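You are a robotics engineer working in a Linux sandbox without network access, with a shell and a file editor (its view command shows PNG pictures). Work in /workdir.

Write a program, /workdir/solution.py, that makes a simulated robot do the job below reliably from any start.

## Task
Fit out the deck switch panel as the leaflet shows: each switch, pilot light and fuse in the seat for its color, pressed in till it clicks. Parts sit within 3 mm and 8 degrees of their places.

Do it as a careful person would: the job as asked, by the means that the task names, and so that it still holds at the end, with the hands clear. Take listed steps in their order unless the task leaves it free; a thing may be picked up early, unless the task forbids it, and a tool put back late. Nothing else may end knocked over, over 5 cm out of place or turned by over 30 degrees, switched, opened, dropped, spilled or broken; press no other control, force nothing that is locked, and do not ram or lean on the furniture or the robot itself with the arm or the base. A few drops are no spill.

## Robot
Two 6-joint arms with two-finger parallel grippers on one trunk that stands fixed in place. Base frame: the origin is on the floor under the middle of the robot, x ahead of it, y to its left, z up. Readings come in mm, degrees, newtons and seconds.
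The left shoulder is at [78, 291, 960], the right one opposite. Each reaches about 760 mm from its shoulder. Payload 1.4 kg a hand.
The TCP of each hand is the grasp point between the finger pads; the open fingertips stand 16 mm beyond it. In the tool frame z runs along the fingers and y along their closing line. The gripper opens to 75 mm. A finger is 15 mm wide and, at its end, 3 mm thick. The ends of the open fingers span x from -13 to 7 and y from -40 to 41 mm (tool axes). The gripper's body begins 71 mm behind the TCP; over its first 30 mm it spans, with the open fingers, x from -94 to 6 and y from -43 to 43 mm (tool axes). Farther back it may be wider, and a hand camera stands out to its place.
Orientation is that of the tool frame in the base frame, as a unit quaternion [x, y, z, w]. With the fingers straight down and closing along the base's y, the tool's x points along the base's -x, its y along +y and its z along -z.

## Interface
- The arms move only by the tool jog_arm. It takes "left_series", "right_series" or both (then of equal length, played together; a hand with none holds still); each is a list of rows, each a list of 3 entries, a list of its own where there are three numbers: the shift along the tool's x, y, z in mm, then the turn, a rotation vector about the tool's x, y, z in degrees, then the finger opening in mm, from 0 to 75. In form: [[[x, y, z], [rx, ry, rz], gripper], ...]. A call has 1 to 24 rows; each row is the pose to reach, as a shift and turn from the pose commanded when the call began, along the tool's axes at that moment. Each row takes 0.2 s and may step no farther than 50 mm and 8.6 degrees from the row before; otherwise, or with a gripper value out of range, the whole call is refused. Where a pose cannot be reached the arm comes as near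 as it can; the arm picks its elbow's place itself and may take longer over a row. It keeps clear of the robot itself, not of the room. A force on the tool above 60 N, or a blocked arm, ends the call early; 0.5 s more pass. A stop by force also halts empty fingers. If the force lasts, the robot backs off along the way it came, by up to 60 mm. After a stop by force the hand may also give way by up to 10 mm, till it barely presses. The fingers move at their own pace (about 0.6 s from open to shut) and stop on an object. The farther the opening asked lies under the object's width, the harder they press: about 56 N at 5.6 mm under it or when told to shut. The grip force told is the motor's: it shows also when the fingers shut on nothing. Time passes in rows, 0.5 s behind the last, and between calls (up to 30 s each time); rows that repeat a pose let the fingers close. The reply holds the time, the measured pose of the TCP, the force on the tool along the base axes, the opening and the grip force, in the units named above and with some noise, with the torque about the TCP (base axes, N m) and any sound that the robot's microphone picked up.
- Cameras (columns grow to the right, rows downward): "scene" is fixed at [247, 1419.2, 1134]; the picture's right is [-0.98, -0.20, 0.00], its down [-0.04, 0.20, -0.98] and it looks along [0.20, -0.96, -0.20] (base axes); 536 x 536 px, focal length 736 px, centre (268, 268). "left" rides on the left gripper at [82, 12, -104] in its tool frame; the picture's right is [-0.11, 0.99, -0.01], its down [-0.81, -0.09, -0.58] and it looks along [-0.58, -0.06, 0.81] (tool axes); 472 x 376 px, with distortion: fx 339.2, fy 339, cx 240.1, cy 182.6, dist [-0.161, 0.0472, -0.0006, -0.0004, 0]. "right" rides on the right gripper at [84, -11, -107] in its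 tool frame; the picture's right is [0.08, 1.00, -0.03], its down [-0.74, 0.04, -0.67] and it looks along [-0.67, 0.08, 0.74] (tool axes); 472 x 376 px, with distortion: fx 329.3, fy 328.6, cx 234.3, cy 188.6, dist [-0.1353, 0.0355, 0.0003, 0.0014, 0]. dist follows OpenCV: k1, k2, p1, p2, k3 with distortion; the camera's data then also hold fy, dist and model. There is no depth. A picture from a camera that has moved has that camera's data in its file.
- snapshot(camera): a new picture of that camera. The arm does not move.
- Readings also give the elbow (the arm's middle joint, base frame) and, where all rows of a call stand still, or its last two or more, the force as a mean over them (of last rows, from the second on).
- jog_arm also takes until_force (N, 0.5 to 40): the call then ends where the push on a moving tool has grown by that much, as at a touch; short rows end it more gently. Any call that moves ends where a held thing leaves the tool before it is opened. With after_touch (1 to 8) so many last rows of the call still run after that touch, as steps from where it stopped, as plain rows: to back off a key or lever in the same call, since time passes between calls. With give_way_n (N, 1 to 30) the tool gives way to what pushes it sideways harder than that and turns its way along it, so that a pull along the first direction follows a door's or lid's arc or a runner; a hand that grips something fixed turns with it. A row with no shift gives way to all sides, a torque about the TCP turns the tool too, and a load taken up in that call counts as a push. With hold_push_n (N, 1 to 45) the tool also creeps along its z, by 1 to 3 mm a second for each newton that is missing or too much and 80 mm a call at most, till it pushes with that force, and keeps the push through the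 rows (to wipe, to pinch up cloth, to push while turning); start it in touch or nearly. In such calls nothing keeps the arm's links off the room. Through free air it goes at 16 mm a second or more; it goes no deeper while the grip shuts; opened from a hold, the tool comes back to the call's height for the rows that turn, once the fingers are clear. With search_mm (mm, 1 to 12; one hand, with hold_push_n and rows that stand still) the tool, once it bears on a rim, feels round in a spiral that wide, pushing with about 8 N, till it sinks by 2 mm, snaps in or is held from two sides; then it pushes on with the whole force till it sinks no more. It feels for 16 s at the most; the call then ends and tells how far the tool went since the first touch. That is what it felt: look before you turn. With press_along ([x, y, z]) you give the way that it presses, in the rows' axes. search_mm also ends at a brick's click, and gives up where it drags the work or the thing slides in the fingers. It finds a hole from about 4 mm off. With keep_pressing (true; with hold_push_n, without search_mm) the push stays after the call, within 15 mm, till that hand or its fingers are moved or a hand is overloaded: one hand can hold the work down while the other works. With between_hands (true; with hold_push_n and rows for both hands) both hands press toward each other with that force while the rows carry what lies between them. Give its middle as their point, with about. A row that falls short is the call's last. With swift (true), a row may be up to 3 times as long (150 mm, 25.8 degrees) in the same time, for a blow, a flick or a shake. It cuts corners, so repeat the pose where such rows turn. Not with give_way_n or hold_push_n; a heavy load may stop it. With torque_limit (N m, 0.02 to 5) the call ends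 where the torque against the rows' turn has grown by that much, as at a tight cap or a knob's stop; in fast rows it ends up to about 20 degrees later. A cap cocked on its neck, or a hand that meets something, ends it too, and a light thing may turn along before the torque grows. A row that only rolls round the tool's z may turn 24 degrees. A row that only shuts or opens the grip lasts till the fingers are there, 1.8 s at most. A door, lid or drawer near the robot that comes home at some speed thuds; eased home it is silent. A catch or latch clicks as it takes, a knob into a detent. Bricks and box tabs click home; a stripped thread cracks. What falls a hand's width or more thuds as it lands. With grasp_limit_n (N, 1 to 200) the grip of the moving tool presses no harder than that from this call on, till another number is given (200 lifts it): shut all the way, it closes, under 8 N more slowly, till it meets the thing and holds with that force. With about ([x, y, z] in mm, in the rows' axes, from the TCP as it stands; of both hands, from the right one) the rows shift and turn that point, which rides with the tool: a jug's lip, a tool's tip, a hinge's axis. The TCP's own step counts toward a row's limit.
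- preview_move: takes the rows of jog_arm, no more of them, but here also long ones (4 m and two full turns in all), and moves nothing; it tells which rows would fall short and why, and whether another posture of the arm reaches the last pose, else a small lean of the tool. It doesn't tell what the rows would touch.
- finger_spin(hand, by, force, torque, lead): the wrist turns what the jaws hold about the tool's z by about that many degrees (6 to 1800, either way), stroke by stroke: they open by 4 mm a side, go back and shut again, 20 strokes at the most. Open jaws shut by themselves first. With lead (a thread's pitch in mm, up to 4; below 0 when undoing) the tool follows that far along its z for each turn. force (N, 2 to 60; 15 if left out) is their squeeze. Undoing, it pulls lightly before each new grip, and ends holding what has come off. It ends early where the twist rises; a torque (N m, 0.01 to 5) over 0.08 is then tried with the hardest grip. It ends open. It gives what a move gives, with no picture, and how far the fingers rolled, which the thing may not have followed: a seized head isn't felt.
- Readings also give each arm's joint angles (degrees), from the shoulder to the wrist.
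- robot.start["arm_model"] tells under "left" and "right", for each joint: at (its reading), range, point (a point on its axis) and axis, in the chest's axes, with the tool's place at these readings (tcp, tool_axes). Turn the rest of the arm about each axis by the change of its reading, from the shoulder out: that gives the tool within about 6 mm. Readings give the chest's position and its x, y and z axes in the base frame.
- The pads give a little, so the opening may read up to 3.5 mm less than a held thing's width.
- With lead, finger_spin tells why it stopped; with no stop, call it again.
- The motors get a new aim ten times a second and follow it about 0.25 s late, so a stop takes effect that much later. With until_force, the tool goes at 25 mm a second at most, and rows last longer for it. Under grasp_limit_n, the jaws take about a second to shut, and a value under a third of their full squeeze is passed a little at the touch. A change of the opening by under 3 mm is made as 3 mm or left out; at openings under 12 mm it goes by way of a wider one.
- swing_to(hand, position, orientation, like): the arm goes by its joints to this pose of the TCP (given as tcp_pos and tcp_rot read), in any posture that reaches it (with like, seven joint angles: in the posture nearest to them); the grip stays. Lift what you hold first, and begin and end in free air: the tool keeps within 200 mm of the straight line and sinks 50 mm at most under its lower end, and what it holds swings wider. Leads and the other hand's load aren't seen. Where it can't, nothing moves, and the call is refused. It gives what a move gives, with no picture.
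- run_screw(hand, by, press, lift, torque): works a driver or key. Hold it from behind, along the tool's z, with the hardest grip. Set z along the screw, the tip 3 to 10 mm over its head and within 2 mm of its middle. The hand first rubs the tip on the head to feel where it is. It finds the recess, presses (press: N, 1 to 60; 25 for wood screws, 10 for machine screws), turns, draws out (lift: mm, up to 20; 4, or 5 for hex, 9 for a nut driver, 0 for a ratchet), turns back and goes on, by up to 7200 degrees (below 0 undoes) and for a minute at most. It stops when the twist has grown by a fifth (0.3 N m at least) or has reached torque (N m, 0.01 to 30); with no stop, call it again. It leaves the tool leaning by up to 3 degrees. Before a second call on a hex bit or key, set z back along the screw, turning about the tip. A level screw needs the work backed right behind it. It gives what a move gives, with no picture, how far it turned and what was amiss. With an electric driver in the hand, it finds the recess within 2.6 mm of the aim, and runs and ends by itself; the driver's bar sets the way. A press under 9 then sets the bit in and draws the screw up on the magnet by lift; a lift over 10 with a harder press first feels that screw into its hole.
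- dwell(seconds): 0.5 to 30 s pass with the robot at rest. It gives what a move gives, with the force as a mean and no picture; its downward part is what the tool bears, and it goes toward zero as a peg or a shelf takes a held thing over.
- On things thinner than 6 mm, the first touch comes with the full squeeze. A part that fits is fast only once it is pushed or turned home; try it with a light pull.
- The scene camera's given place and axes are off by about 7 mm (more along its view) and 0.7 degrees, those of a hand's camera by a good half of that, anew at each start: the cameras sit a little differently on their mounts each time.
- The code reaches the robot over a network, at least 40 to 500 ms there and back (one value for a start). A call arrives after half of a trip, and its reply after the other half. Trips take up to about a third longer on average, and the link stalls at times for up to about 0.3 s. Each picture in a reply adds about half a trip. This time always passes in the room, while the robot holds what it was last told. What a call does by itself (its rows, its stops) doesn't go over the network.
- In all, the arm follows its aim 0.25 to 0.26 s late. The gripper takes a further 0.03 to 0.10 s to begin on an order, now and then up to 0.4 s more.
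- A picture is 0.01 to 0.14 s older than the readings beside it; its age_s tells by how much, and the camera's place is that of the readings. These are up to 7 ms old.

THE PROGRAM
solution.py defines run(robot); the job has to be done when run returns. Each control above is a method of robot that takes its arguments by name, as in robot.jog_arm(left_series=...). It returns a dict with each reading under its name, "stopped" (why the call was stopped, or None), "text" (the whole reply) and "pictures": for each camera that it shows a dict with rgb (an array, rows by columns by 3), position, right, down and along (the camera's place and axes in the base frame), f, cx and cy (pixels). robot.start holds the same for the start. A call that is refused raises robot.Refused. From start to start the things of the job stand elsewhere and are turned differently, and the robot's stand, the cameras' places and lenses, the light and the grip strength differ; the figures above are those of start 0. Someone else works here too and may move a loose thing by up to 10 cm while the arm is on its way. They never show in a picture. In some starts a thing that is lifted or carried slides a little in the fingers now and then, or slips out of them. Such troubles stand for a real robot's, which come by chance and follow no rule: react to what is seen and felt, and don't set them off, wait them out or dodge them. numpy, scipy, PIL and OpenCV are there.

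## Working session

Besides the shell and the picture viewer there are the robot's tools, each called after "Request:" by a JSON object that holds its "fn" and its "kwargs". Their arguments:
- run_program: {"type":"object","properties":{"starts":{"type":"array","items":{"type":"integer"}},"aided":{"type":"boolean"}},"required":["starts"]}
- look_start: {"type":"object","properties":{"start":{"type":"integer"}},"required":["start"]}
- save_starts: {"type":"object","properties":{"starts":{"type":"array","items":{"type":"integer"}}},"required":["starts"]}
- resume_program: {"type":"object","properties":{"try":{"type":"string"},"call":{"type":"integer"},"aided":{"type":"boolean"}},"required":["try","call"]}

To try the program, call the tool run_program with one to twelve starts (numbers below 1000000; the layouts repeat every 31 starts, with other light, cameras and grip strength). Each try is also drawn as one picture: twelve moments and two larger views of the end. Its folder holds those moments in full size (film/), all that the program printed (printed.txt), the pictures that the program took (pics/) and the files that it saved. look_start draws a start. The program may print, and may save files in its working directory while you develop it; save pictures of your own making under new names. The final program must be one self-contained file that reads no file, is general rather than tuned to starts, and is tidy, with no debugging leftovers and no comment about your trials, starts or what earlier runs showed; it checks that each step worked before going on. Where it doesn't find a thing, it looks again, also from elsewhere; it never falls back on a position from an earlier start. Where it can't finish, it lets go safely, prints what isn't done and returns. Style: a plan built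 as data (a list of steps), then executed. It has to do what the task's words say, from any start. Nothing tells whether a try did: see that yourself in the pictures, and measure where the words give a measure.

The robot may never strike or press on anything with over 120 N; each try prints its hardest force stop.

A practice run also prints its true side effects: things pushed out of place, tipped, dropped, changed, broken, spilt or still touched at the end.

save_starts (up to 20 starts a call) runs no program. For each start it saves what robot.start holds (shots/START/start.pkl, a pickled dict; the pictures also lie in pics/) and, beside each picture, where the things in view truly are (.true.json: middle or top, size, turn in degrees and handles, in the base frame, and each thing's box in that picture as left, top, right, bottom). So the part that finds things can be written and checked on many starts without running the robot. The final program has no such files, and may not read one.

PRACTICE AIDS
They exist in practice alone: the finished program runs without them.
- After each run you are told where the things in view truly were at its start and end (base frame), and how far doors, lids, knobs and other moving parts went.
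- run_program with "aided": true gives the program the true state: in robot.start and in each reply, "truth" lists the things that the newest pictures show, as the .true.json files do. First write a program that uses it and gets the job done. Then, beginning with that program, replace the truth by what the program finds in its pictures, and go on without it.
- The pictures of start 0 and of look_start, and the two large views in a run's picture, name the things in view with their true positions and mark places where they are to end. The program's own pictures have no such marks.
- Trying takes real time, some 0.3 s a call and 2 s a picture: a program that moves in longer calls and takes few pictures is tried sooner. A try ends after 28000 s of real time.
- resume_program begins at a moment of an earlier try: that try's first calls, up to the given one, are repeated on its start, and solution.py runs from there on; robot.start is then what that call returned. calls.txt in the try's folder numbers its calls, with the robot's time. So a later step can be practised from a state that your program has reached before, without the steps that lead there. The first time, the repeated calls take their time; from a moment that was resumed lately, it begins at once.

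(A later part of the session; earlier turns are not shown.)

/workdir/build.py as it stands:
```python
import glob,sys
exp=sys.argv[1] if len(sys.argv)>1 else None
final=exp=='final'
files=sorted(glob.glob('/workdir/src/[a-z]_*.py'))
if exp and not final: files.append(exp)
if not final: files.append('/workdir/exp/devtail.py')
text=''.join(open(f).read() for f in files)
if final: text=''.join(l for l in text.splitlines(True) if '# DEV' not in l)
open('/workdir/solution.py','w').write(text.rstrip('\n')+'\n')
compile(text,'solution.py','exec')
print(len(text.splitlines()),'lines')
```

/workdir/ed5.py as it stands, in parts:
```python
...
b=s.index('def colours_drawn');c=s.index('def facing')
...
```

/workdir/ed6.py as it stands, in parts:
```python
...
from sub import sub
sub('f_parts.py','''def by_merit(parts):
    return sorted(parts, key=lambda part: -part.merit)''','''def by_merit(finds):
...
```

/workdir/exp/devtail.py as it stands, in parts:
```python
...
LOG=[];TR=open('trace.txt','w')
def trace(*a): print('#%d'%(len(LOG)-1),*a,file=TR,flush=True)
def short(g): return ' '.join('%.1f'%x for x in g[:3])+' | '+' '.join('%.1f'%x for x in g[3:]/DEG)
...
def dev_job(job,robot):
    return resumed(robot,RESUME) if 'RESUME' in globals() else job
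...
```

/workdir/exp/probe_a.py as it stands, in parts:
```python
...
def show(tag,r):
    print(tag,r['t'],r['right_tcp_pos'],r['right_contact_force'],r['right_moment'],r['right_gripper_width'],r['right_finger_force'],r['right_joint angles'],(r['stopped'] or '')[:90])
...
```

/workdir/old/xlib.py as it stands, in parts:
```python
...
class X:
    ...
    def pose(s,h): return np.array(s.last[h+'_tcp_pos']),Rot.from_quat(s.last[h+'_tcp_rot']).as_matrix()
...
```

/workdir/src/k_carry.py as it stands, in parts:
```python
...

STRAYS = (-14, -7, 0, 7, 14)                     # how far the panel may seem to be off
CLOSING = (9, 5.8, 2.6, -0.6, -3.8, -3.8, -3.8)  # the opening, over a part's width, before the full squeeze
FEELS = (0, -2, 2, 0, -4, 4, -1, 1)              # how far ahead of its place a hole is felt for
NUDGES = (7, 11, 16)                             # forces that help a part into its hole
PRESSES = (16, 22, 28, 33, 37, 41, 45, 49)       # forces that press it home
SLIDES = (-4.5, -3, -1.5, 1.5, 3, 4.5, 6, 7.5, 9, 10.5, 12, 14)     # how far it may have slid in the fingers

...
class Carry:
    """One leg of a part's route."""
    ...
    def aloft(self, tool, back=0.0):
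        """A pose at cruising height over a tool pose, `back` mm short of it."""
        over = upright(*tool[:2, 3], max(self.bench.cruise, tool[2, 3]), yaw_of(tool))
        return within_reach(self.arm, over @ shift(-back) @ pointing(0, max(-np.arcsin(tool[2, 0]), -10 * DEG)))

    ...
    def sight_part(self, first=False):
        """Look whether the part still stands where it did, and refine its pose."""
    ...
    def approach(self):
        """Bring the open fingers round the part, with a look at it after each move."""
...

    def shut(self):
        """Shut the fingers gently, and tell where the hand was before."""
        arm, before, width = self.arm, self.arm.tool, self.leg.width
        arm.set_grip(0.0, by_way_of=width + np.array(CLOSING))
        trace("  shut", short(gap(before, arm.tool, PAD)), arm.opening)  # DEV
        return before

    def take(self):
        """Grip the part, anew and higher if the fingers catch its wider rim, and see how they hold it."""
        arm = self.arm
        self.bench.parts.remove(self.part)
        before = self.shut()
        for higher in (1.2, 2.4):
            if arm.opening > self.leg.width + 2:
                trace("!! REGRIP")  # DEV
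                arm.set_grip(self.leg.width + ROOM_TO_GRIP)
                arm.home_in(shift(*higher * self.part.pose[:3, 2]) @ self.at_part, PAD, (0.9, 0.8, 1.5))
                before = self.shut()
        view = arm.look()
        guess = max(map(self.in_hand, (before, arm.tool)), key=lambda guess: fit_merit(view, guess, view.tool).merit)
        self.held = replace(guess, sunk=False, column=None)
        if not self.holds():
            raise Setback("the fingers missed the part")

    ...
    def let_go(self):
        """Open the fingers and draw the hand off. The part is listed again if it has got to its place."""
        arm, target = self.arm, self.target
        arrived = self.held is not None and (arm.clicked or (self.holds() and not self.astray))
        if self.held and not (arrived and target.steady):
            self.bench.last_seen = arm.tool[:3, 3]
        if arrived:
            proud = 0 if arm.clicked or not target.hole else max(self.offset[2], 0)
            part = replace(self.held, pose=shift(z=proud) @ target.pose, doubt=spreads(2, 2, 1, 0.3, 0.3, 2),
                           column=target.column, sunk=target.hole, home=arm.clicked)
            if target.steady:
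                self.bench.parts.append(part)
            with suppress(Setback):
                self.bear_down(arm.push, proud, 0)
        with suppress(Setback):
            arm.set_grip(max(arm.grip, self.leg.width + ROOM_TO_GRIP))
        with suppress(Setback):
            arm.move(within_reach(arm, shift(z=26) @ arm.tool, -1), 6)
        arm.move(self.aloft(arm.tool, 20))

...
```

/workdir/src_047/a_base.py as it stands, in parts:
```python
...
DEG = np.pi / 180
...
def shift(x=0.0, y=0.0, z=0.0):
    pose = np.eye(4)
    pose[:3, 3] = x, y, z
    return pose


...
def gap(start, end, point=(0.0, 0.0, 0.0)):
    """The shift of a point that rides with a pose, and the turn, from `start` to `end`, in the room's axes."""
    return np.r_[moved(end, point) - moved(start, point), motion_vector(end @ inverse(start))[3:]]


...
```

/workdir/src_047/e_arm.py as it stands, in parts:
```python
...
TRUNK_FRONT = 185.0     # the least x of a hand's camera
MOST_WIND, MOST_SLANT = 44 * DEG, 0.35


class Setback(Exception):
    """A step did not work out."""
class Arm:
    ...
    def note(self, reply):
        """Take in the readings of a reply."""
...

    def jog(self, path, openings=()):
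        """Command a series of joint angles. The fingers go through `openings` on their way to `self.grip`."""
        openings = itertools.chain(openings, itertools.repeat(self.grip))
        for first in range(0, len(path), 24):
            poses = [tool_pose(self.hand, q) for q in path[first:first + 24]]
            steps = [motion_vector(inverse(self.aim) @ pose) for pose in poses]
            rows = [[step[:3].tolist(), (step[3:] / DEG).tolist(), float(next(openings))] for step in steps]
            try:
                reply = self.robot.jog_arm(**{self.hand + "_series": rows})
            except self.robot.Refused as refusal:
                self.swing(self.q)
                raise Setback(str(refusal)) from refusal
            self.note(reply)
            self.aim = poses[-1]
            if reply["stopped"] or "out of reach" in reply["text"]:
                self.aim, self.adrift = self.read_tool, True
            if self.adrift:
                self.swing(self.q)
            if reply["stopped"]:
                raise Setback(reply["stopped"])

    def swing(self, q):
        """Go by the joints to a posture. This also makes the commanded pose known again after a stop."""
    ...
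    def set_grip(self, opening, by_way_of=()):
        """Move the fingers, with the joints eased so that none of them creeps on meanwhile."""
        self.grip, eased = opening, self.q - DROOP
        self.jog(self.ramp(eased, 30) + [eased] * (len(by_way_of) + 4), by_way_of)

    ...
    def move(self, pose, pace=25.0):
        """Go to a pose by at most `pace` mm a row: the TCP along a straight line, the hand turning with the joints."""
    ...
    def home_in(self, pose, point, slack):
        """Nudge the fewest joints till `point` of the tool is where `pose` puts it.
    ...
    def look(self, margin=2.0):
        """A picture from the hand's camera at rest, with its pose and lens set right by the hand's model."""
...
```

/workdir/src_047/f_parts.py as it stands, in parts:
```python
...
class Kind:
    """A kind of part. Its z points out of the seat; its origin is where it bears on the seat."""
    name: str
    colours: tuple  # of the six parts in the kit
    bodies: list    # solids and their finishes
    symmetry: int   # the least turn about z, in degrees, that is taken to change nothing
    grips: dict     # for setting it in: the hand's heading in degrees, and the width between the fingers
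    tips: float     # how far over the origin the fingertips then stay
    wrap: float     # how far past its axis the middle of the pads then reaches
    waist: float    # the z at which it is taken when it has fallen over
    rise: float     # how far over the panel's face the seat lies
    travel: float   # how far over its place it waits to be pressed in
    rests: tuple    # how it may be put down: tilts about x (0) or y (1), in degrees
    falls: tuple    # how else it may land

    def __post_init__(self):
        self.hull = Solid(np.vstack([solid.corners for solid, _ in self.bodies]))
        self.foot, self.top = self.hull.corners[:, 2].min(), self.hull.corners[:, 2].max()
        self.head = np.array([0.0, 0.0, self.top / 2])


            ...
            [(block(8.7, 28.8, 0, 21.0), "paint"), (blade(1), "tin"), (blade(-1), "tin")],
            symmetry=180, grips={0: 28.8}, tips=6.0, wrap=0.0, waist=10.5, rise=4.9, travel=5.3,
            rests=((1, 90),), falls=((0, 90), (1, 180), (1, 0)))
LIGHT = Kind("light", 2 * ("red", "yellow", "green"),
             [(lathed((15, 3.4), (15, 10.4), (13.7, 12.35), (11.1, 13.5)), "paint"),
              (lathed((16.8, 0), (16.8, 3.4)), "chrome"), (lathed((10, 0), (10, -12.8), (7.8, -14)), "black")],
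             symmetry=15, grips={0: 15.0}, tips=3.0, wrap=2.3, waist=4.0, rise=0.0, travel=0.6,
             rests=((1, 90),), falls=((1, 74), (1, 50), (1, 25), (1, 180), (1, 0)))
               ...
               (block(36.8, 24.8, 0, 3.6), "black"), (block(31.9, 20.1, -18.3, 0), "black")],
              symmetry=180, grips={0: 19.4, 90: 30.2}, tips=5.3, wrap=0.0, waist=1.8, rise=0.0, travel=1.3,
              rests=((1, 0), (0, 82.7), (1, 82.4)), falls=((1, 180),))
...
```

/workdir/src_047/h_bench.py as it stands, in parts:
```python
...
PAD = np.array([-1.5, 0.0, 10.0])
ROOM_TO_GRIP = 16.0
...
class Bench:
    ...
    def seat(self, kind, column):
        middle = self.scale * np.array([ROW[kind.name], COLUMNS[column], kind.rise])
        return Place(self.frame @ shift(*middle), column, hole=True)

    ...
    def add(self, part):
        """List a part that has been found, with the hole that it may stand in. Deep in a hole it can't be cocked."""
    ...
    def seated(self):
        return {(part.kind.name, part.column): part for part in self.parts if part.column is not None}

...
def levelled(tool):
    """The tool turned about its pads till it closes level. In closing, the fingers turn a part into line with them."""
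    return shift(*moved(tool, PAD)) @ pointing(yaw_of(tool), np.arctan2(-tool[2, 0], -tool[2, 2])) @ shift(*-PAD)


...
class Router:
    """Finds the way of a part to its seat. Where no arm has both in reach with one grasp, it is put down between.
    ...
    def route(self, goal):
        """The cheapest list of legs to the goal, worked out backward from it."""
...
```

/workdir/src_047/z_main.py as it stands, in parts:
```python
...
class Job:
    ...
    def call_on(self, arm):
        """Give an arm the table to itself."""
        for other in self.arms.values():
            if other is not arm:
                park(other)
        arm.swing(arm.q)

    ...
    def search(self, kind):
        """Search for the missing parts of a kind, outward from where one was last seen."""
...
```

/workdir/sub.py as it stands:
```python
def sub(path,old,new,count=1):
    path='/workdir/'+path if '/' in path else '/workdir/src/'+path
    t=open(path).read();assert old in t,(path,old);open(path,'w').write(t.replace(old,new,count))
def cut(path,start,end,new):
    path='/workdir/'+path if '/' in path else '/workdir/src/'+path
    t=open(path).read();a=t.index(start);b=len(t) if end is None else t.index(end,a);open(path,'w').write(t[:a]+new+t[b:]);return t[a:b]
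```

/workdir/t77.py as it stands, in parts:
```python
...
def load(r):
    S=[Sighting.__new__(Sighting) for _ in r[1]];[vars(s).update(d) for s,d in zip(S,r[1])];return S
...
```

```bash
cd /workdir && cat > exp/k1.py <<'E'
RESUME='046_start183/ck597.pkl'
def run(robot):
    job=dev_job(Job(robot),robot);b=job.bench;arm=job.arms['right']
    lights=[p for p in b.parts if p.kind is LIGHT and p.column is None]
    rng=np.random.default_rng(0)
    def still(n,opening,**k):
        r=robot.jog_arm(right_series=[[[0,0,0],[0,0,0],float(opening)]]*n,**k);arm.note(r)
        if r['stopped']:
            arm.aim=arm.read_tool;arm.swing(arm.q);raise Setback(r['stopped'])
        return r['right_finger_force']
    for part in lights[:3]:
        col=[c for c in range(6) if b.leaflet[LIGHT][c]==part.colour and ('light',c) not in b.seated()][0]
        leg=Router(b,list(job.arms.values()),part).route(b.seat(LIGHT,col))[0]
        trace('LEG',show([leg]));job.call_on(arm);base=leg.grasp
        c=Carry(b,part,leg);c.approach();w=leg.width
        for rep in range(2):
          for dz in (-1,0,1,2,3):
            for mode in ('ramp','limit'):
                try:
                    leg.grasp=shift(z=dz)@base
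                    arm.move(shift(z=1)@c.at_part,6);c.sight_part()
                    arm.home_in(c.at_part,PAD,(0.9,0.8,1.5))
                    off=gap(levelled(part.pose@base),arm.tool,PAD)
                    T=[arm.tool];W=[]
                    def mark(f=0): T.append(arm.tool);W.append((arm.opening,f))
                    if mode=='ramp':
                        arm.set_grip(w-3.8,by_way_of=w+np.array(CLOSING[:4]));mark(LOG[-1][2]['right_finger_force'])
                        mark(still(4,0))
                    else:
                        arm.set_grip(w+6)
                        for lim in (15,30,45,200): mark(still(2,0,grasp_limit_n=lim))
                    trace('RES',mode,dz,'%.1f'%off[2],[float('%.1f'%gap(a,d,PAD)[2]) for a,d in zip(T,T[1:])],W)
                except Setback as e: trace('RES',mode,dz,'STOP',e);still(1,w+16,grasp_limit_n=200)
                if gap(c.at_part,arm.tool,PAD)[2]>4: arm.move(shift(z=2)@c.at_part,3)
                arm.set_grip(w+ROOM_TO_GRIP);arm.move(shift(z=8)@c.at_part,6)
        arm.move(shift(z=26)@arm.tool,6);arm.move(c.aloft(arm.tool,20))
E
python build.py exp/k1.py
```

```text
2336 lines
```

Request:
{"fn": "resume_program", "kwargs": {"try": "046_start183", "call": 597}}

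```text
start 183: the program ran to its end; ended at 1865 s after 628 calls; force stops 1, the hardest at 60 N; side effects: none; picture: runs/049_start183/film.png
truly, at the start (base frame, mm): rocker switch middle [380.0, 192.0, 748.0], turned 92.0 degrees; pilot light middle [514.0, -409.0, 750.0], turned 51.0 degrees; fuse middle [592.0, -389.0, 755.0], turned -73.0 degrees; rocker switch middle [619.0, 356.0, 748.0], turned 98.0 degrees; pilot light middle [437.0, -346.0, 750.0], turned 128.0 degrees; fuse middle [552.0, -233.0, 755.0], turned -75.0 degrees; rocker switch middle [398.0, 279.0, 748.0], turned 132.0 degrees; pilot light middle [457.0, -424.0, 750.0], turned -69.0 degrees; fuse middle [609.0, -218.0, 755.0], turned -75.0 degrees; rocker switch middle [499.0, 421.0, 748.0], turned 73.0 degrees; pilot light middle [474.0, -253.0, 750.0], turned -80.0 degrees; fuse middle [572.0, -311.0, 755.0], turned -75.0 degrees; rocker switch middle [398.0, 342.0, 748.0], turned -75.0 degrees; pilot light middle [417.0, -268.0, 750.0], turned -49.0 degrees; fuse middle [629.0, -296.0, 755.0], turned 105.0 degrees; rocker switch middle [512.0, 281.0, 748.0], turned -90.0 degrees
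truly, at the end (base frame, mm): rocker switch middle [380.0, 192.0, 748.0], turned 92.0 degrees; pilot light middle [560.0, 53.0, 778.0], turned 97.0 degrees; fuse middle [611.0, 151.0, 788.0], turned -94.0 degrees; rocker switch middle [619.0, 356.0, 748.0], turned 98.0 degrees; pilot light middle [443.0, -345.0, 750.0], turned 113.0 degrees; fuse middle [607.0, 100.0, 788.0], turned -94.0 degrees; rocker switch middle [398.0, 279.0, 748.0], turned 132.0 degrees; pilot light middle [568.0, 154.0, 778.0], turned -11.0 degrees; fuse middle [603.0, 49.0, 788.0], turned -94.0 degrees; rocker switch middle [499.0, 421.0, 748.0], turned 73.0 degrees; pilot light middle [479.0, -252.0, 750.0], turned -83.0 degrees; fuse middle [600.0, -1.0, 788.0], turned -94.0 degrees; rocker switch middle [398.0, 342.0, 748.0], turned -75.0 degrees; pilot light middle [564.0, 103.0, 778.0], turned 2.0 degrees; fuse middle [596.0, -51.0, 789.0], turned 86.0 degrees; rocker switch middle [512.0, 281.0, 748.0], turned -90.0 degrees
real 664 s cpu 11
```

```bash
cd /workdir && grep -E 'RES|LEG|!!' runs/049_start183/trace.txt | cut -c1-170
```

```text
#6 LEG r w16 lean28 seat4 c5
#21 RES ramp -1 -1.6 [-0.4, 0.0] [(16.8, 56.7), (16.8, 57.1)]
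#31 RES limit -1 -0.8 [1.0, -0.1, 0.0, 0.0] [(17.1, 14.9), (16.8, 26.6), (16.5, 50.8), (16.5, 50.2)]
#38 RES ramp 0 -0.2 [-0.2, 0.0] [(16.5, 49.5), (16.5, 48.9)]
#52 RES limit 0 0.4 [0.2, 8.3, -0.1, 0.0] [(16.8, 12.9), (15.1, 28.7), (14.5, 56.8), (14.5, 56.6)]
#60 RES ramp 1 1.0 [-0.3, 0.1] [(15.1, 29.5), (14.5, 57.1)]
#70 RES limit 1 0.7 [0.4, -0.1, 0.0, 0.0] [(15.1, 8.9), (14.8, 26.4), (14.5, 57.6), (14.5, 57.4)]
#77 RES ramp 2 2.1 [0.4, -0.0] [(14.8, 29.1), (14.5, 57.2)]
#88 RES limit 2 1.9 [0.5, -0.1, 0.0, 0.0] [(15.1, 9.6), (14.8, 25.9), (14.5, 57.1), (14.5, 57.4)]
#96 RES ramp 3 3.0 [-0.4, -0.0] [(14.8, 29.5), (14.5, 57.1)]
#111 RES limit 3 3.1 [-0.3, 0.0, 0.0, 0.0] [(15.1, 15.7), (14.8, 27.3), (14.5, 56.7), (14.5, 56.8)]
#119 RES ramp -1 -0.8 [-0.3, 0.0] [(16.5, 43.4), (16.5, 43.2)]
#130 RES limit -1 -0.9 [-1.0, 0.1, 0.0, 0.0] [(17.1, 15.4), (17.1, 29.8), (16.5, 48.3), (16.5, 48.1)]
#142 RES ramp 0 0.0 [0.4, 0.0] [(15.9, 34.6), (15.1, 56.9)]
#151 RES limit 0 -0.5 [0.5, -0.0, 0.0, 0.0] [(16.8, 13.4), (16.5, 27.6), (15.9, 49.7), (15.9, 50.1)]
#159 RES ramp 1 0.7 [0.8, 0.0] [(14.8, 31.8), (14.5, 57.3)]
#170 RES limit 1 0.4 [-0.5, -0.2, 0.1, 0.0] [(16.8, 12.7), (16.5, 26.0), (15.7, 50.4), (15.7, 50.6)]
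#178 RES ramp 2 1.4 [0.2, -0.0] [(14.8, 28.4), (14.5, 57.4)]
#188 RES limit 2 2.7 [-0.7, 0.0, -0.0, 0.0] [(15.1, 10.0), (15.1, 27.3), (14.5, 56.9), (14.5, 57.9)]
#199 RES ramp 3 2.9 [0.5, 0.0] [(14.8, 30.7), (14.5, 56.9)]
#209 RES limit 3 3.0 [-0.4, -0.0, 0.0, 0.0] [(15.1, 14.7), (14.8, 27.7), (14.5, 57.5), (14.5, 57.0)]
#213 LEG r w16 lean28 seat4 c5
#227 RES ramp -1 -1.3 [0.4, 0.0] [(16.8, 51.9), (16.8, 52.2)]
#238 RES limit -1 -1.1 [0.0, 0.0, -0.0, 0.0] [(17.4, 8.8), (17.1, 27.2), (16.8, 47.2), (16.8, 47.7)]
#245 RES ramp 0 0.5 [-0.0, 0.0] [(16.5, 57.2), (16.5, 56.9)]
#257 RES limit 0 0.5 [-0.1, -0.0, 0.0, 0.0] [(16.8, 13.2), (16.5, 27.1), (16.2, 50.6), (16.2, 50.8)]
#266 RES ramp 1 1.3 [-0.4, 0.8] [(16.2, 35.3), (14.5, 57.0)]
#278 RES limit 1 1.1 [0.9, 0.1, -0.0, 0.0] [(15.1, 9.9), (15.1, 28.6), (14.5, 57.2), (14.5, 57.2)]
#288 RES ramp 2 1.4 [0.4, -0.0] [(15.1, 30.5), (14.5, 56.9)]
#300 RES limit 2 1.9 [0.1, -0.0, 0.1, 0.0] [(15.1, 9.5), (15.1, 28.1), (14.5, 56.9), (14.5, 56.6)]
#307 RES ramp 3 2.8 [0.4, 0.1] [(14.8, 30.3), (14.5, 57.4)]
#317 RES limit 3 3.6 [0.0, -0.1, 0.0, 0.0] [(15.1, 10.3), (15.1, 28.1), (14.5, 57.6), (14.5, 57.2)]
#324 RES ramp -1 -1.2 [-0.3, 0.0] [(16.8, 43.8), (16.8, 47.4)]
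#338 RES limit -1 -0.8 [0.1, -0.1, 0.0, 0.0] [(17.1, 16.0), (17.1, 27.3), (16.5, 46.7), (16.5, 46.9)]
#343 !! jog_arm stopped in row 6 (right hand): the force on the tool passed its limit at 60 N (the readings are from after the stop); the commanded pose is now the measur
#344 RES ramp 0 STOP stopped in row 6 (right hand): the force on the tool passed its limit at 60 N (the readings are from after the stop); the commanded pose is now the m
#357 RES limit 0 -0.1 [-0.5, -0.2, -0.0, 0.0] [(17.1, 15.8), (16.8, 27.9), (16.5, 49.5), (16.5, 49.2)]
#368 RES ramp 1 0.3 [-0.1, 0.0] [(16.5, 55.9), (16.5, 55.7)]
#381 RES limit 1 1.0 [1.0, -0.1, 0.0, 0.0] [(15.1, 13.8), (15.1, 28.7), (14.5, 57.6), (14.5, 57.0)]
#387 RES ramp 2 2.3 [0.4, -0.0] [(14.8, 29.1), (14.5, 56.7)]
#400 RES limit 2 1.9 [0.4, 0.0, 0.0, 0.0] [(15.1, 15.5), (15.1, 28.6), (14.5, 56.9), (14.5, 57.3)]
#408 RES ramp 3 2.9 [0.4, -0.0] [(14.8, 31.1), (14.5, 57.4)]
#417 RES limit 3 2.4 [0.4, -0.0, 0.0, 0.0] [(15.1, 9.3), (15.1, 28.2), (14.5, 57.4), (14.5, 57.1)]
#421 LEG r w16 lean24 seat5 c5
#435 RES ramp -1 -0.4 [0.8, -0.0] [(14.8, 30.6), (14.5, 57.4)]
#449 RES limit -1 -0.8 [-0.4, -0.1, 5.3, 0.0] [(16.5, 14.1), (16.2, 27.0), (14.8, 47.5), (14.8, 47.3)]
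#457 RES ramp 0 0.3 [0.1, -0.0] [(14.8, 28.7), (14.5, 57.3)]
#468 RES limit 0 0.5 [-0.2, -0.0, 0.0, 0.0] [(14.8, 15.6), (14.8, 27.8), (14.5, 56.4), (14.5, 57.0)]
#476 RES ramp 1 1.0 [0.4, -0.1] [(14.8, 31.5), (14.5, 56.9)]
#486 RES limit 1 1.3 [-0.5, -0.0, -0.0, 0.0] [(14.8, 15.8), (14.8, 28.0), (14.5, 57.1), (14.5, 57.3)]
#493 RES ramp 2 2.7 [-0.1, 0.0] [(14.8, 31.1), (14.5, 56.7)]
#505 RES limit 2 2.0 [-0.1, 0.2, 0.0, 0.0] [(15.1, 9.2), (14.8, 27.1), (14.5, 56.6), (14.5, 57.1)]
#514 RES ramp 3 2.9 [-0.2, 0.1] [(14.8, 30.6), (14.5, 57.8)]
#525 RES limit 3 3.0 [0.2, 0.0, 0.0, 0.0] [(15.1, 9.4), (14.8, 26.9), (14.5, 57.2), (14.5, 57.2)]
#533 RES ramp -1 -1.2 [0.5, 0.0] [(14.8, 27.9), (14.5, 56.7)]
#547 RES limit -1 -0.8 [0.4, 0.0, 0.0, 0.0] [(15.1, 15.9), (14.8, 28.0), (14.5, 56.6), (14.5, 56.9)]
#558 RES ramp 0 0.3 [0.1, 0.0] [(14.8, 29.0), (14.5, 56.3)]
#569 RES limit 0 -0.5 [0.2, 0.0, -0.0, 0.0] [(15.1, 10.4), (15.1, 26.8), (14.5, 57.2), (14.5, 57.0)]
#578 RES ramp 1 1.5 [0.1, 0.1] [(14.8, 30.6), (14.5, 57.2)]
#591 RES limit 1 1.3 [0.2, -0.1, 0.1, 0.0] [(15.1, 9.4), (14.8, 26.2), (14.5, 57.2), (14.5, 57.0)]
#597 RES ramp 2 2.1 [0.1, 0.1] [(14.8, 29.6), (14.5, 57.4)]
#608 RES limit 2 2.5 [-0.2, 0.2, 0.0, 0.0] [(15.1, 10.1), (14.8, 26.5), (14.5, 57.1), (14.5, 57.5)]
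#615 RES ramp 3 3.2 [-0.1, -0.0] [(14.8, 27.0), (14.2, 57.2)]
#624 RES limit 3 3.0 [0.5, 0.0, 0.0, 0.0] [(15.1, 10.2), (14.8, 26.5), (14.5, 57.2), (14.5, 57.1)]
```

```bash
cd /workdir && cat > t.py <<'E'
import glob,re,numpy as np,pickle,collections
allv=collections.defaultdict(list)
for f in sorted(glob.glob('runs/04[0-6]*/trace.txt')):
    n=int(f[5:8])
    if n in(44,45): continue
    try: s=pickle.load(open(f.replace('trace.txt','state.pkl'),'rb'))[0][4]
    except Exception: continue
    per=collections.defaultdict(list);cur=None
    for l in open(f):
        m=re.match(r'#\d+ \w+ (fuse|light|switch) \d .*\] ([lr]) w(\d+) lean(-?\d+)',l)
        if m: cur=m[1],m[2],int(m[3]),int(m[4])
        m=re.match(r'#(\d+) +shut (.*)',l)
        if m and cur:
            o=float(m[2].split()[-1])
            w=min((28.8,15,19.4,30.2),key=lambda w:abs(w*s-cur[2])+(99 if (w==28.8)!=(cur[0]=='fuse') else 0))*s
            if abs(w-cur[2])<0.6:
                per[cur[0],cur[1]].append(round(o-w,1));allv[cur[0]].append((o-w,cur[3]))
    if n in (41,46): print(f[5:-10],'%.3f'%s,'fuse',[float(np.median(per['fuse',h]).round(1)) if per['fuse',h] else None for h in 'lr'],'L',[float(x) for x in per['light','l']],'R',[float(x) for x in per['light','r']])
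for k,v in allv.items():
    v=np.array(v);h,e=np.histogram(v[:,0],np.arange(-3,5.1,.4));print(k,{float(round(a,1)):int(c) for a,c in zip(e,h) if c})
v=np.array(allv['light']);print(np.histogram(v[:,1],range(8,60,6)))
E
python t.py
```

```text
041_start165 0.952 fuse [-0.4, -0.4] L [0.9] R [-1.0, -1.1, -1.1, -1.1, 0.5]
041_start166 0.968 fuse [-0.5, -0.5] L [0.2] R [-1.0, -1.0, 0.3, 0.3, -1.1]
041_start167 1.079 fuse [-0.4, -0.3] L [-1.0, -1.0] R [0.2, -1.0, -1.0, 0.2]
041_start168 1.021 fuse [-0.4, -0.4] L [-1.1, -1.1, 0.1] R [-1.1, -1.1, -1.1]
041_start169 1.060 fuse [-0.5, -0.5] L [-1.0, -1.2] R [-1.0, 0.5, 0.7, 0.9]
041_start170 0.977 fuse [-0.4, -0.4] L [0.4] R [-1.3, 0.4, 0.4, -1.0, -1.0]
041_start171 1.048 fuse [-0.4, -0.4] L [1.0] R [-1.1, -1.1, -1.1, -1.1, -1.1, -0.2]
041_start172 0.935 fuse [-0.5, -0.5] L [] R [0.7, -0.3, 0.2, -1.0, -1.0, 0.7]
041_start173 1.000 fuse [-0.5, -0.5] L [0.4] R [-1.6, -0.7, 0.1, -1.6, 0.1]
041_start174 0.991 fuse [-0.4, -0.4] L [0.9, -0.3] R [-1.1, 0.2, 0.2, -0.3, -1.2]
041_start175 0.975 fuse [-0.5, -0.5] L [-1.3, 0.2, 0.2] R [0.2, -1.3, 0.2]
041_start176 1.034 fuse [-0.6, -0.6] L [1.0] R [0.7, 0.7, 0.7, -1.0, -1.0]
046_start177 1.008 fuse [-0.4, -0.4] L [0.4, 0.2] R [0.2, -0.6, 0.2, -1.4]
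046_start178 0.990 fuse [-0.4, -0.4] L [-1.5, -1.5, -1.5] R [0.3, 0.3, 0.3, -1.5]
046_start179 1.054 fuse [-0.4, -0.4] L [-1.0, -1.0] R [-1.1, 0.1, 0.4, -0.6, 0.4]
046_start180 1.031 fuse [-0.5, -0.5] L [0.3] R [-0.4, -1.3, -1.3, -1.1, -1.3]
046_start182 0.970 fuse [-0.5, -0.5] L [0.1, 0.4, 0.1] R [0.1, -1.7, 0.4]
046_start183 1.072 fuse [-0.5, -0.6] L [] R [-0.2, 0.4, -0.7, -1.9, -1.3, -1.6, 0.7]
046_start184 1.066 fuse [-0.5, -0.5] L [-1.5, 0.5, -1.5, 0.5, -1.5] R [-0.6, 0.5, 0.5]
046_start185 1.000 fuse [-0.4, -0.4] L [-0.6, -15.0, 0.6, 0.6] R [0.2, -1.4, 0.2, 0.2]
046_start186 1.073 fuse [-0.5, -0.4] L [0.6, 0.5, -1.6, 0.4] R [0.4, 0.5, -1.6, 0.5]
046_start187 0.939 fuse [-0.6, -0.6] L [0.7, 0.7] R [0.1, -1.1, -0.2, 0.1]
046_start188 0.968 fuse [-0.6, -0.6] L [0.7, -0.8, -0.8, 0.3] R [-0.5, 0.7, -1.2]
046_start189 1.068 fuse [-0.3, -0.3] L [0.4, -0.2] R [0.7, -0.8, 0.1, 0.4]
fuse {-1.4: 1, -1.0: 35, -0.6: 328, -0.2: 13}
light {-2.2: 1, -1.8: 22, -1.4: 62, -1.0: 21, -0.6: 17, -0.2: 34, 0.2: 66, 0.6: 30, 1.0: 1}
switch {-1.4: 5, -1.0: 203, -0.6: 14, -0.2: 6, 3.4: 4, 3.8: 6, 4.2: 10, 4.6: 4}
(array([ 0,  0, 30, 75, 69, 38, 34,  9]), array([ 8, 14, 20, 26, 32, 38, 44, 50, 56]))
```

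```bash
cd /workdir && cat > t.py <<'E'
import glob,re,numpy as np,pickle,collections
C=collections.defaultdict(collections.Counter)
for f in sorted(glob.glob('runs/0[34]*/trace.txt')):
    n=int(f[5:8])
    if n<35 or n in(44,45) or n>46: continue
    try: s=pickle.load(open(f.replace('trace.txt','state.pkl'),'rb'))[0][4]
    except Exception: continue
    cur=cls=None;seen=set()
    for l in open(f):
        m=re.match(r'#\d+ \w+ (fuse|light|switch) \d .*\] ([lr]) w(\d+) lean(-?\d+)',l)
        if m: cur=m[1],m[2],int(m[3]),int(m[4]);cls=None;seen=set()
        m=re.match(r'#(\d+) +shut (.*)',l)
        if m and cur and cur[0]=='light' and abs(15*s-cur[2])<.6:
            d=float(m[2].split()[-1])-15*s;cls=('lens' if d<-.9 else 'rim','steep' if cur[3]>=38 else 'low');C[cls]['n']+=1
        m=re.search(r'!! (RIM|COCKED|SLID|SKID|SETBACK the part is not in)',l)
        if m and cls and m[1] not in seen: seen.add(m[1]);C[cls][m[1]]+=1
for k in sorted(C): print(k,dict(C[k]))
E
python t.py; grep -n "set_grip\|\.jog(" src/*.py; cat sub.py
```

```text
('lens', 'low') {'n': 138, 'RIM': 4, 'SLID': 1, 'COCKED': 1}
('lens', 'steep') {'n': 52, 'RIM': 2}
('rim', 'low') {'n': 170, 'RIM': 24}
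('rim', 'steep') {'n': 90, 'SLID': 2, 'RIM': 2}
src/e_arm.py:110:    def set_grip(self, opening, by_way_of=()):
src/e_arm.py:113:        self.jog(self.ramp(eased, 30) + [eased] * (len(by_way_of) + 4), by_way_of)
src/e_arm.py:140:        self.jog(self.ramp(commands[0], 20) + commands[1:] + commands[-1:] * 2)
src/e_arm.py:166:            self.jog(self.ramp(goal - sense * np.minimum(np.abs(change), 2 * LAG_SCATTER), 30) + [goal])
src/e_arm.py:186:        self.jog(self.ramp(goal, 15) + [goal] * 3)
src/e_arm.py:191:        self.jog(rise + rise[-1:] + rise[::-1] + [self.command])
src/k_carry.py:136:        arm.set_grip(0.0, by_way_of=width + np.array(CLOSING))
src/k_carry.py:148:                arm.set_grip(self.leg.width + ROOM_TO_GRIP)
src/k_carry.py:290:            arm.set_grip(max(arm.grip, self.leg.width + ROOM_TO_GRIP))
def sub(path,old,new,count=1):
    path='/workdir/'+path if '/' in path else '/workdir/src/'+path
    t=open(path).read();assert old in t,(path,old);open(path,'w').write(t.replace(old,new,count))
def cut(path,start,end,new):
    path='/workdir/'+path if '/' in path else '/workdir/src/'+path
    t=open(path).read();a=t.index(start);b=len(t) if end is None else t.index(end,a);open(path,'w').write(t[:a]+new+t[b:]);return t[a:b]
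```

```bash
cd /workdir && cat > t.py <<'E'
from sub import *
sub('e_arm.py','''    def jog(self, path, openings=()):''','''    def jog(self, path, openings=(), **limits):''')
sub('e_arm.py','''self.robot.jog_arm(**{self.hand + "_series": rows})''','''self.robot.jog_arm(**{self.hand + "_series": rows}, **limits)''')
sub('e_arm.py','''    def set_grip(self, opening, by_way_of=()):''','''    def set_grip(self, opening, by_way_of=(), squeeze=FULL_SQUEEZE):''')
sub('e_arm.py','''(len(by_way_of) + 4), by_way_of)''','''(len(by_way_of) + 4), by_way_of, grasp_limit_n=squeeze)''')
sub('e_arm.py','''MOST_WIND, MOST_SLANT = 44 * DEG, 0.35
''','''MOST_WIND, MOST_SLANT = 44 * DEG, 0.35
LIGHT_SQUEEZE, FULL_SQUEEZE = 10, 200
''')
sub('f_parts.py','''    wrap: float ''','''    over: float     # fingers that stay so much wider than the grip's width have caught its rim
    wrap: float ''')
sub('f_parts.py','tips=6.0, wrap','tips=6.0, over=2.0, wrap')
sub('f_parts.py','tips=3.0, wrap','tips=4.4, over=0.0, wrap')
sub('f_parts.py','tips=5.3, wrap','tips=5.3, over=2.0, wrap')
cut('k_carry.py','STRAYS =','SLIDES =','''STRAYS = (-14, -7, 0, 7, 14)                # how far the panel may seem to be off
CLOSING = (9, 5.8, 2.6, -0.6)               # the opening, over a part's width, as the fingers close on it
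FEELS = (0, -2, 2, 0, -4, 4, -1, 1)         # how far ahead of its place a hole is felt for
NUDGES = (7, 11, 16)                        # forces that help a part into its hole
PRESSES = (16, 22, 28, 33, 37, 41, 45, 49)  # forces that press it home
''')
cut('k_carry.py','    def shut(self):','        view = arm.look()\n        guess = max(map','''    def pinch(self):
        """Close the fingers lightly, and tell where the hand was before."""
        arm, before = self.arm, self.arm.tool
        arm.set_grip(0.0, self.leg.width + np.array(CLOSING), LIGHT_SQUEEZE)
        trace("  pinch", self.part.kind.name, short(gap(before, arm.tool, PAD)), "%.1f" % (arm.opening - self.leg.width))  # DEV
        return before

    def take(self):
        """Grip the part and see how the fingers hold it.

        Fingers that have caught its wider rim are set higher first: squeezed hard, they would snap off it."""
        arm = self.arm
        self.bench.parts.remove(self.part)
        before = self.pinch()
        for higher in (1.3, 2.6):
            if arm.opening > self.leg.width + self.part.kind.over:
                trace("!! REGRIP")  # DEV
                arm.set_grip(self.leg.width + ROOM_TO_GRIP)
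                arm.home_in(shift(*higher * self.part.pose[:3, 2]) @ self.at_part, PAD, (0.9, 0.8, 1.5))
                before = self.pinch()
        arm.set_grip(0.0)
        trace("  shut", short(gap(before, arm.tool, PAD)), arm.opening)  # DEV
''')
sub('k_carry.py','''        if self.held and not (arrived and target.steady):''','''        if self.part not in self.bench.parts and not (arrived and target.steady):''')
E
python t.py && python build.py && sed -n 128,160p src/k_carry.py
```

```text
2306 lines
        into_tool = np.kron(np.eye(2), tool[:3, :3].T) * free[:, None]
        pose = motion(free * motion_vector(inverse(tool) @ self.at_part)) @ inverse(self.leg.grasp)
        doubt = into_tool @ self.part.doubt @ into_tool.T + spreads(0.3, 0.5, 0.3, 0.5, 1, 0.5)
        return replace(self.part, pose=pose, doubt=doubt)

    def pinch(self):
        """Close the fingers lightly, and tell where the hand was before."""
        arm, before = self.arm, self.arm.tool
        arm.set_grip(0.0, self.leg.width + np.array(CLOSING), LIGHT_SQUEEZE)
        trace("  pinch", self.part.kind.name, short(gap(before, arm.tool, PAD)), "%.1f" % (arm.opening - self.leg.width))  # DEV
        return before

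    def take(self):
        """Grip the part and see how the fingers hold it.

        Fingers that have caught its wider rim are set higher first: squeezed hard, they would snap off it."""
        arm = self.arm
        self.bench.parts.remove(self.part)
        before = self.pinch()
        for higher in (1.3, 2.6):
            if arm.opening > self.leg.width + self.part.kind.over:
                trace("!! REGRIP")  # DEV
                arm.set_grip(self.leg.width + ROOM_TO_GRIP)
                arm.home_in(shift(*higher * self.part.pose[:3, 2]) @ self.at_part, PAD, (0.9, 0.8, 1.5))
                before = self.pinch()
        arm.set_grip(0.0)
        trace("  shut", short(gap(before, arm.tool, PAD)), arm.opening)  # DEV
        view = arm.look()
        guess = max(map(self.in_hand, (before, arm.tool)), key=lambda guess: fit_merit(view, guess, view.tool).merit)
        self.held = replace(guess, sunk=False, column=None)
        if not self.holds():
            raise Setback("the fingers missed the part")
```

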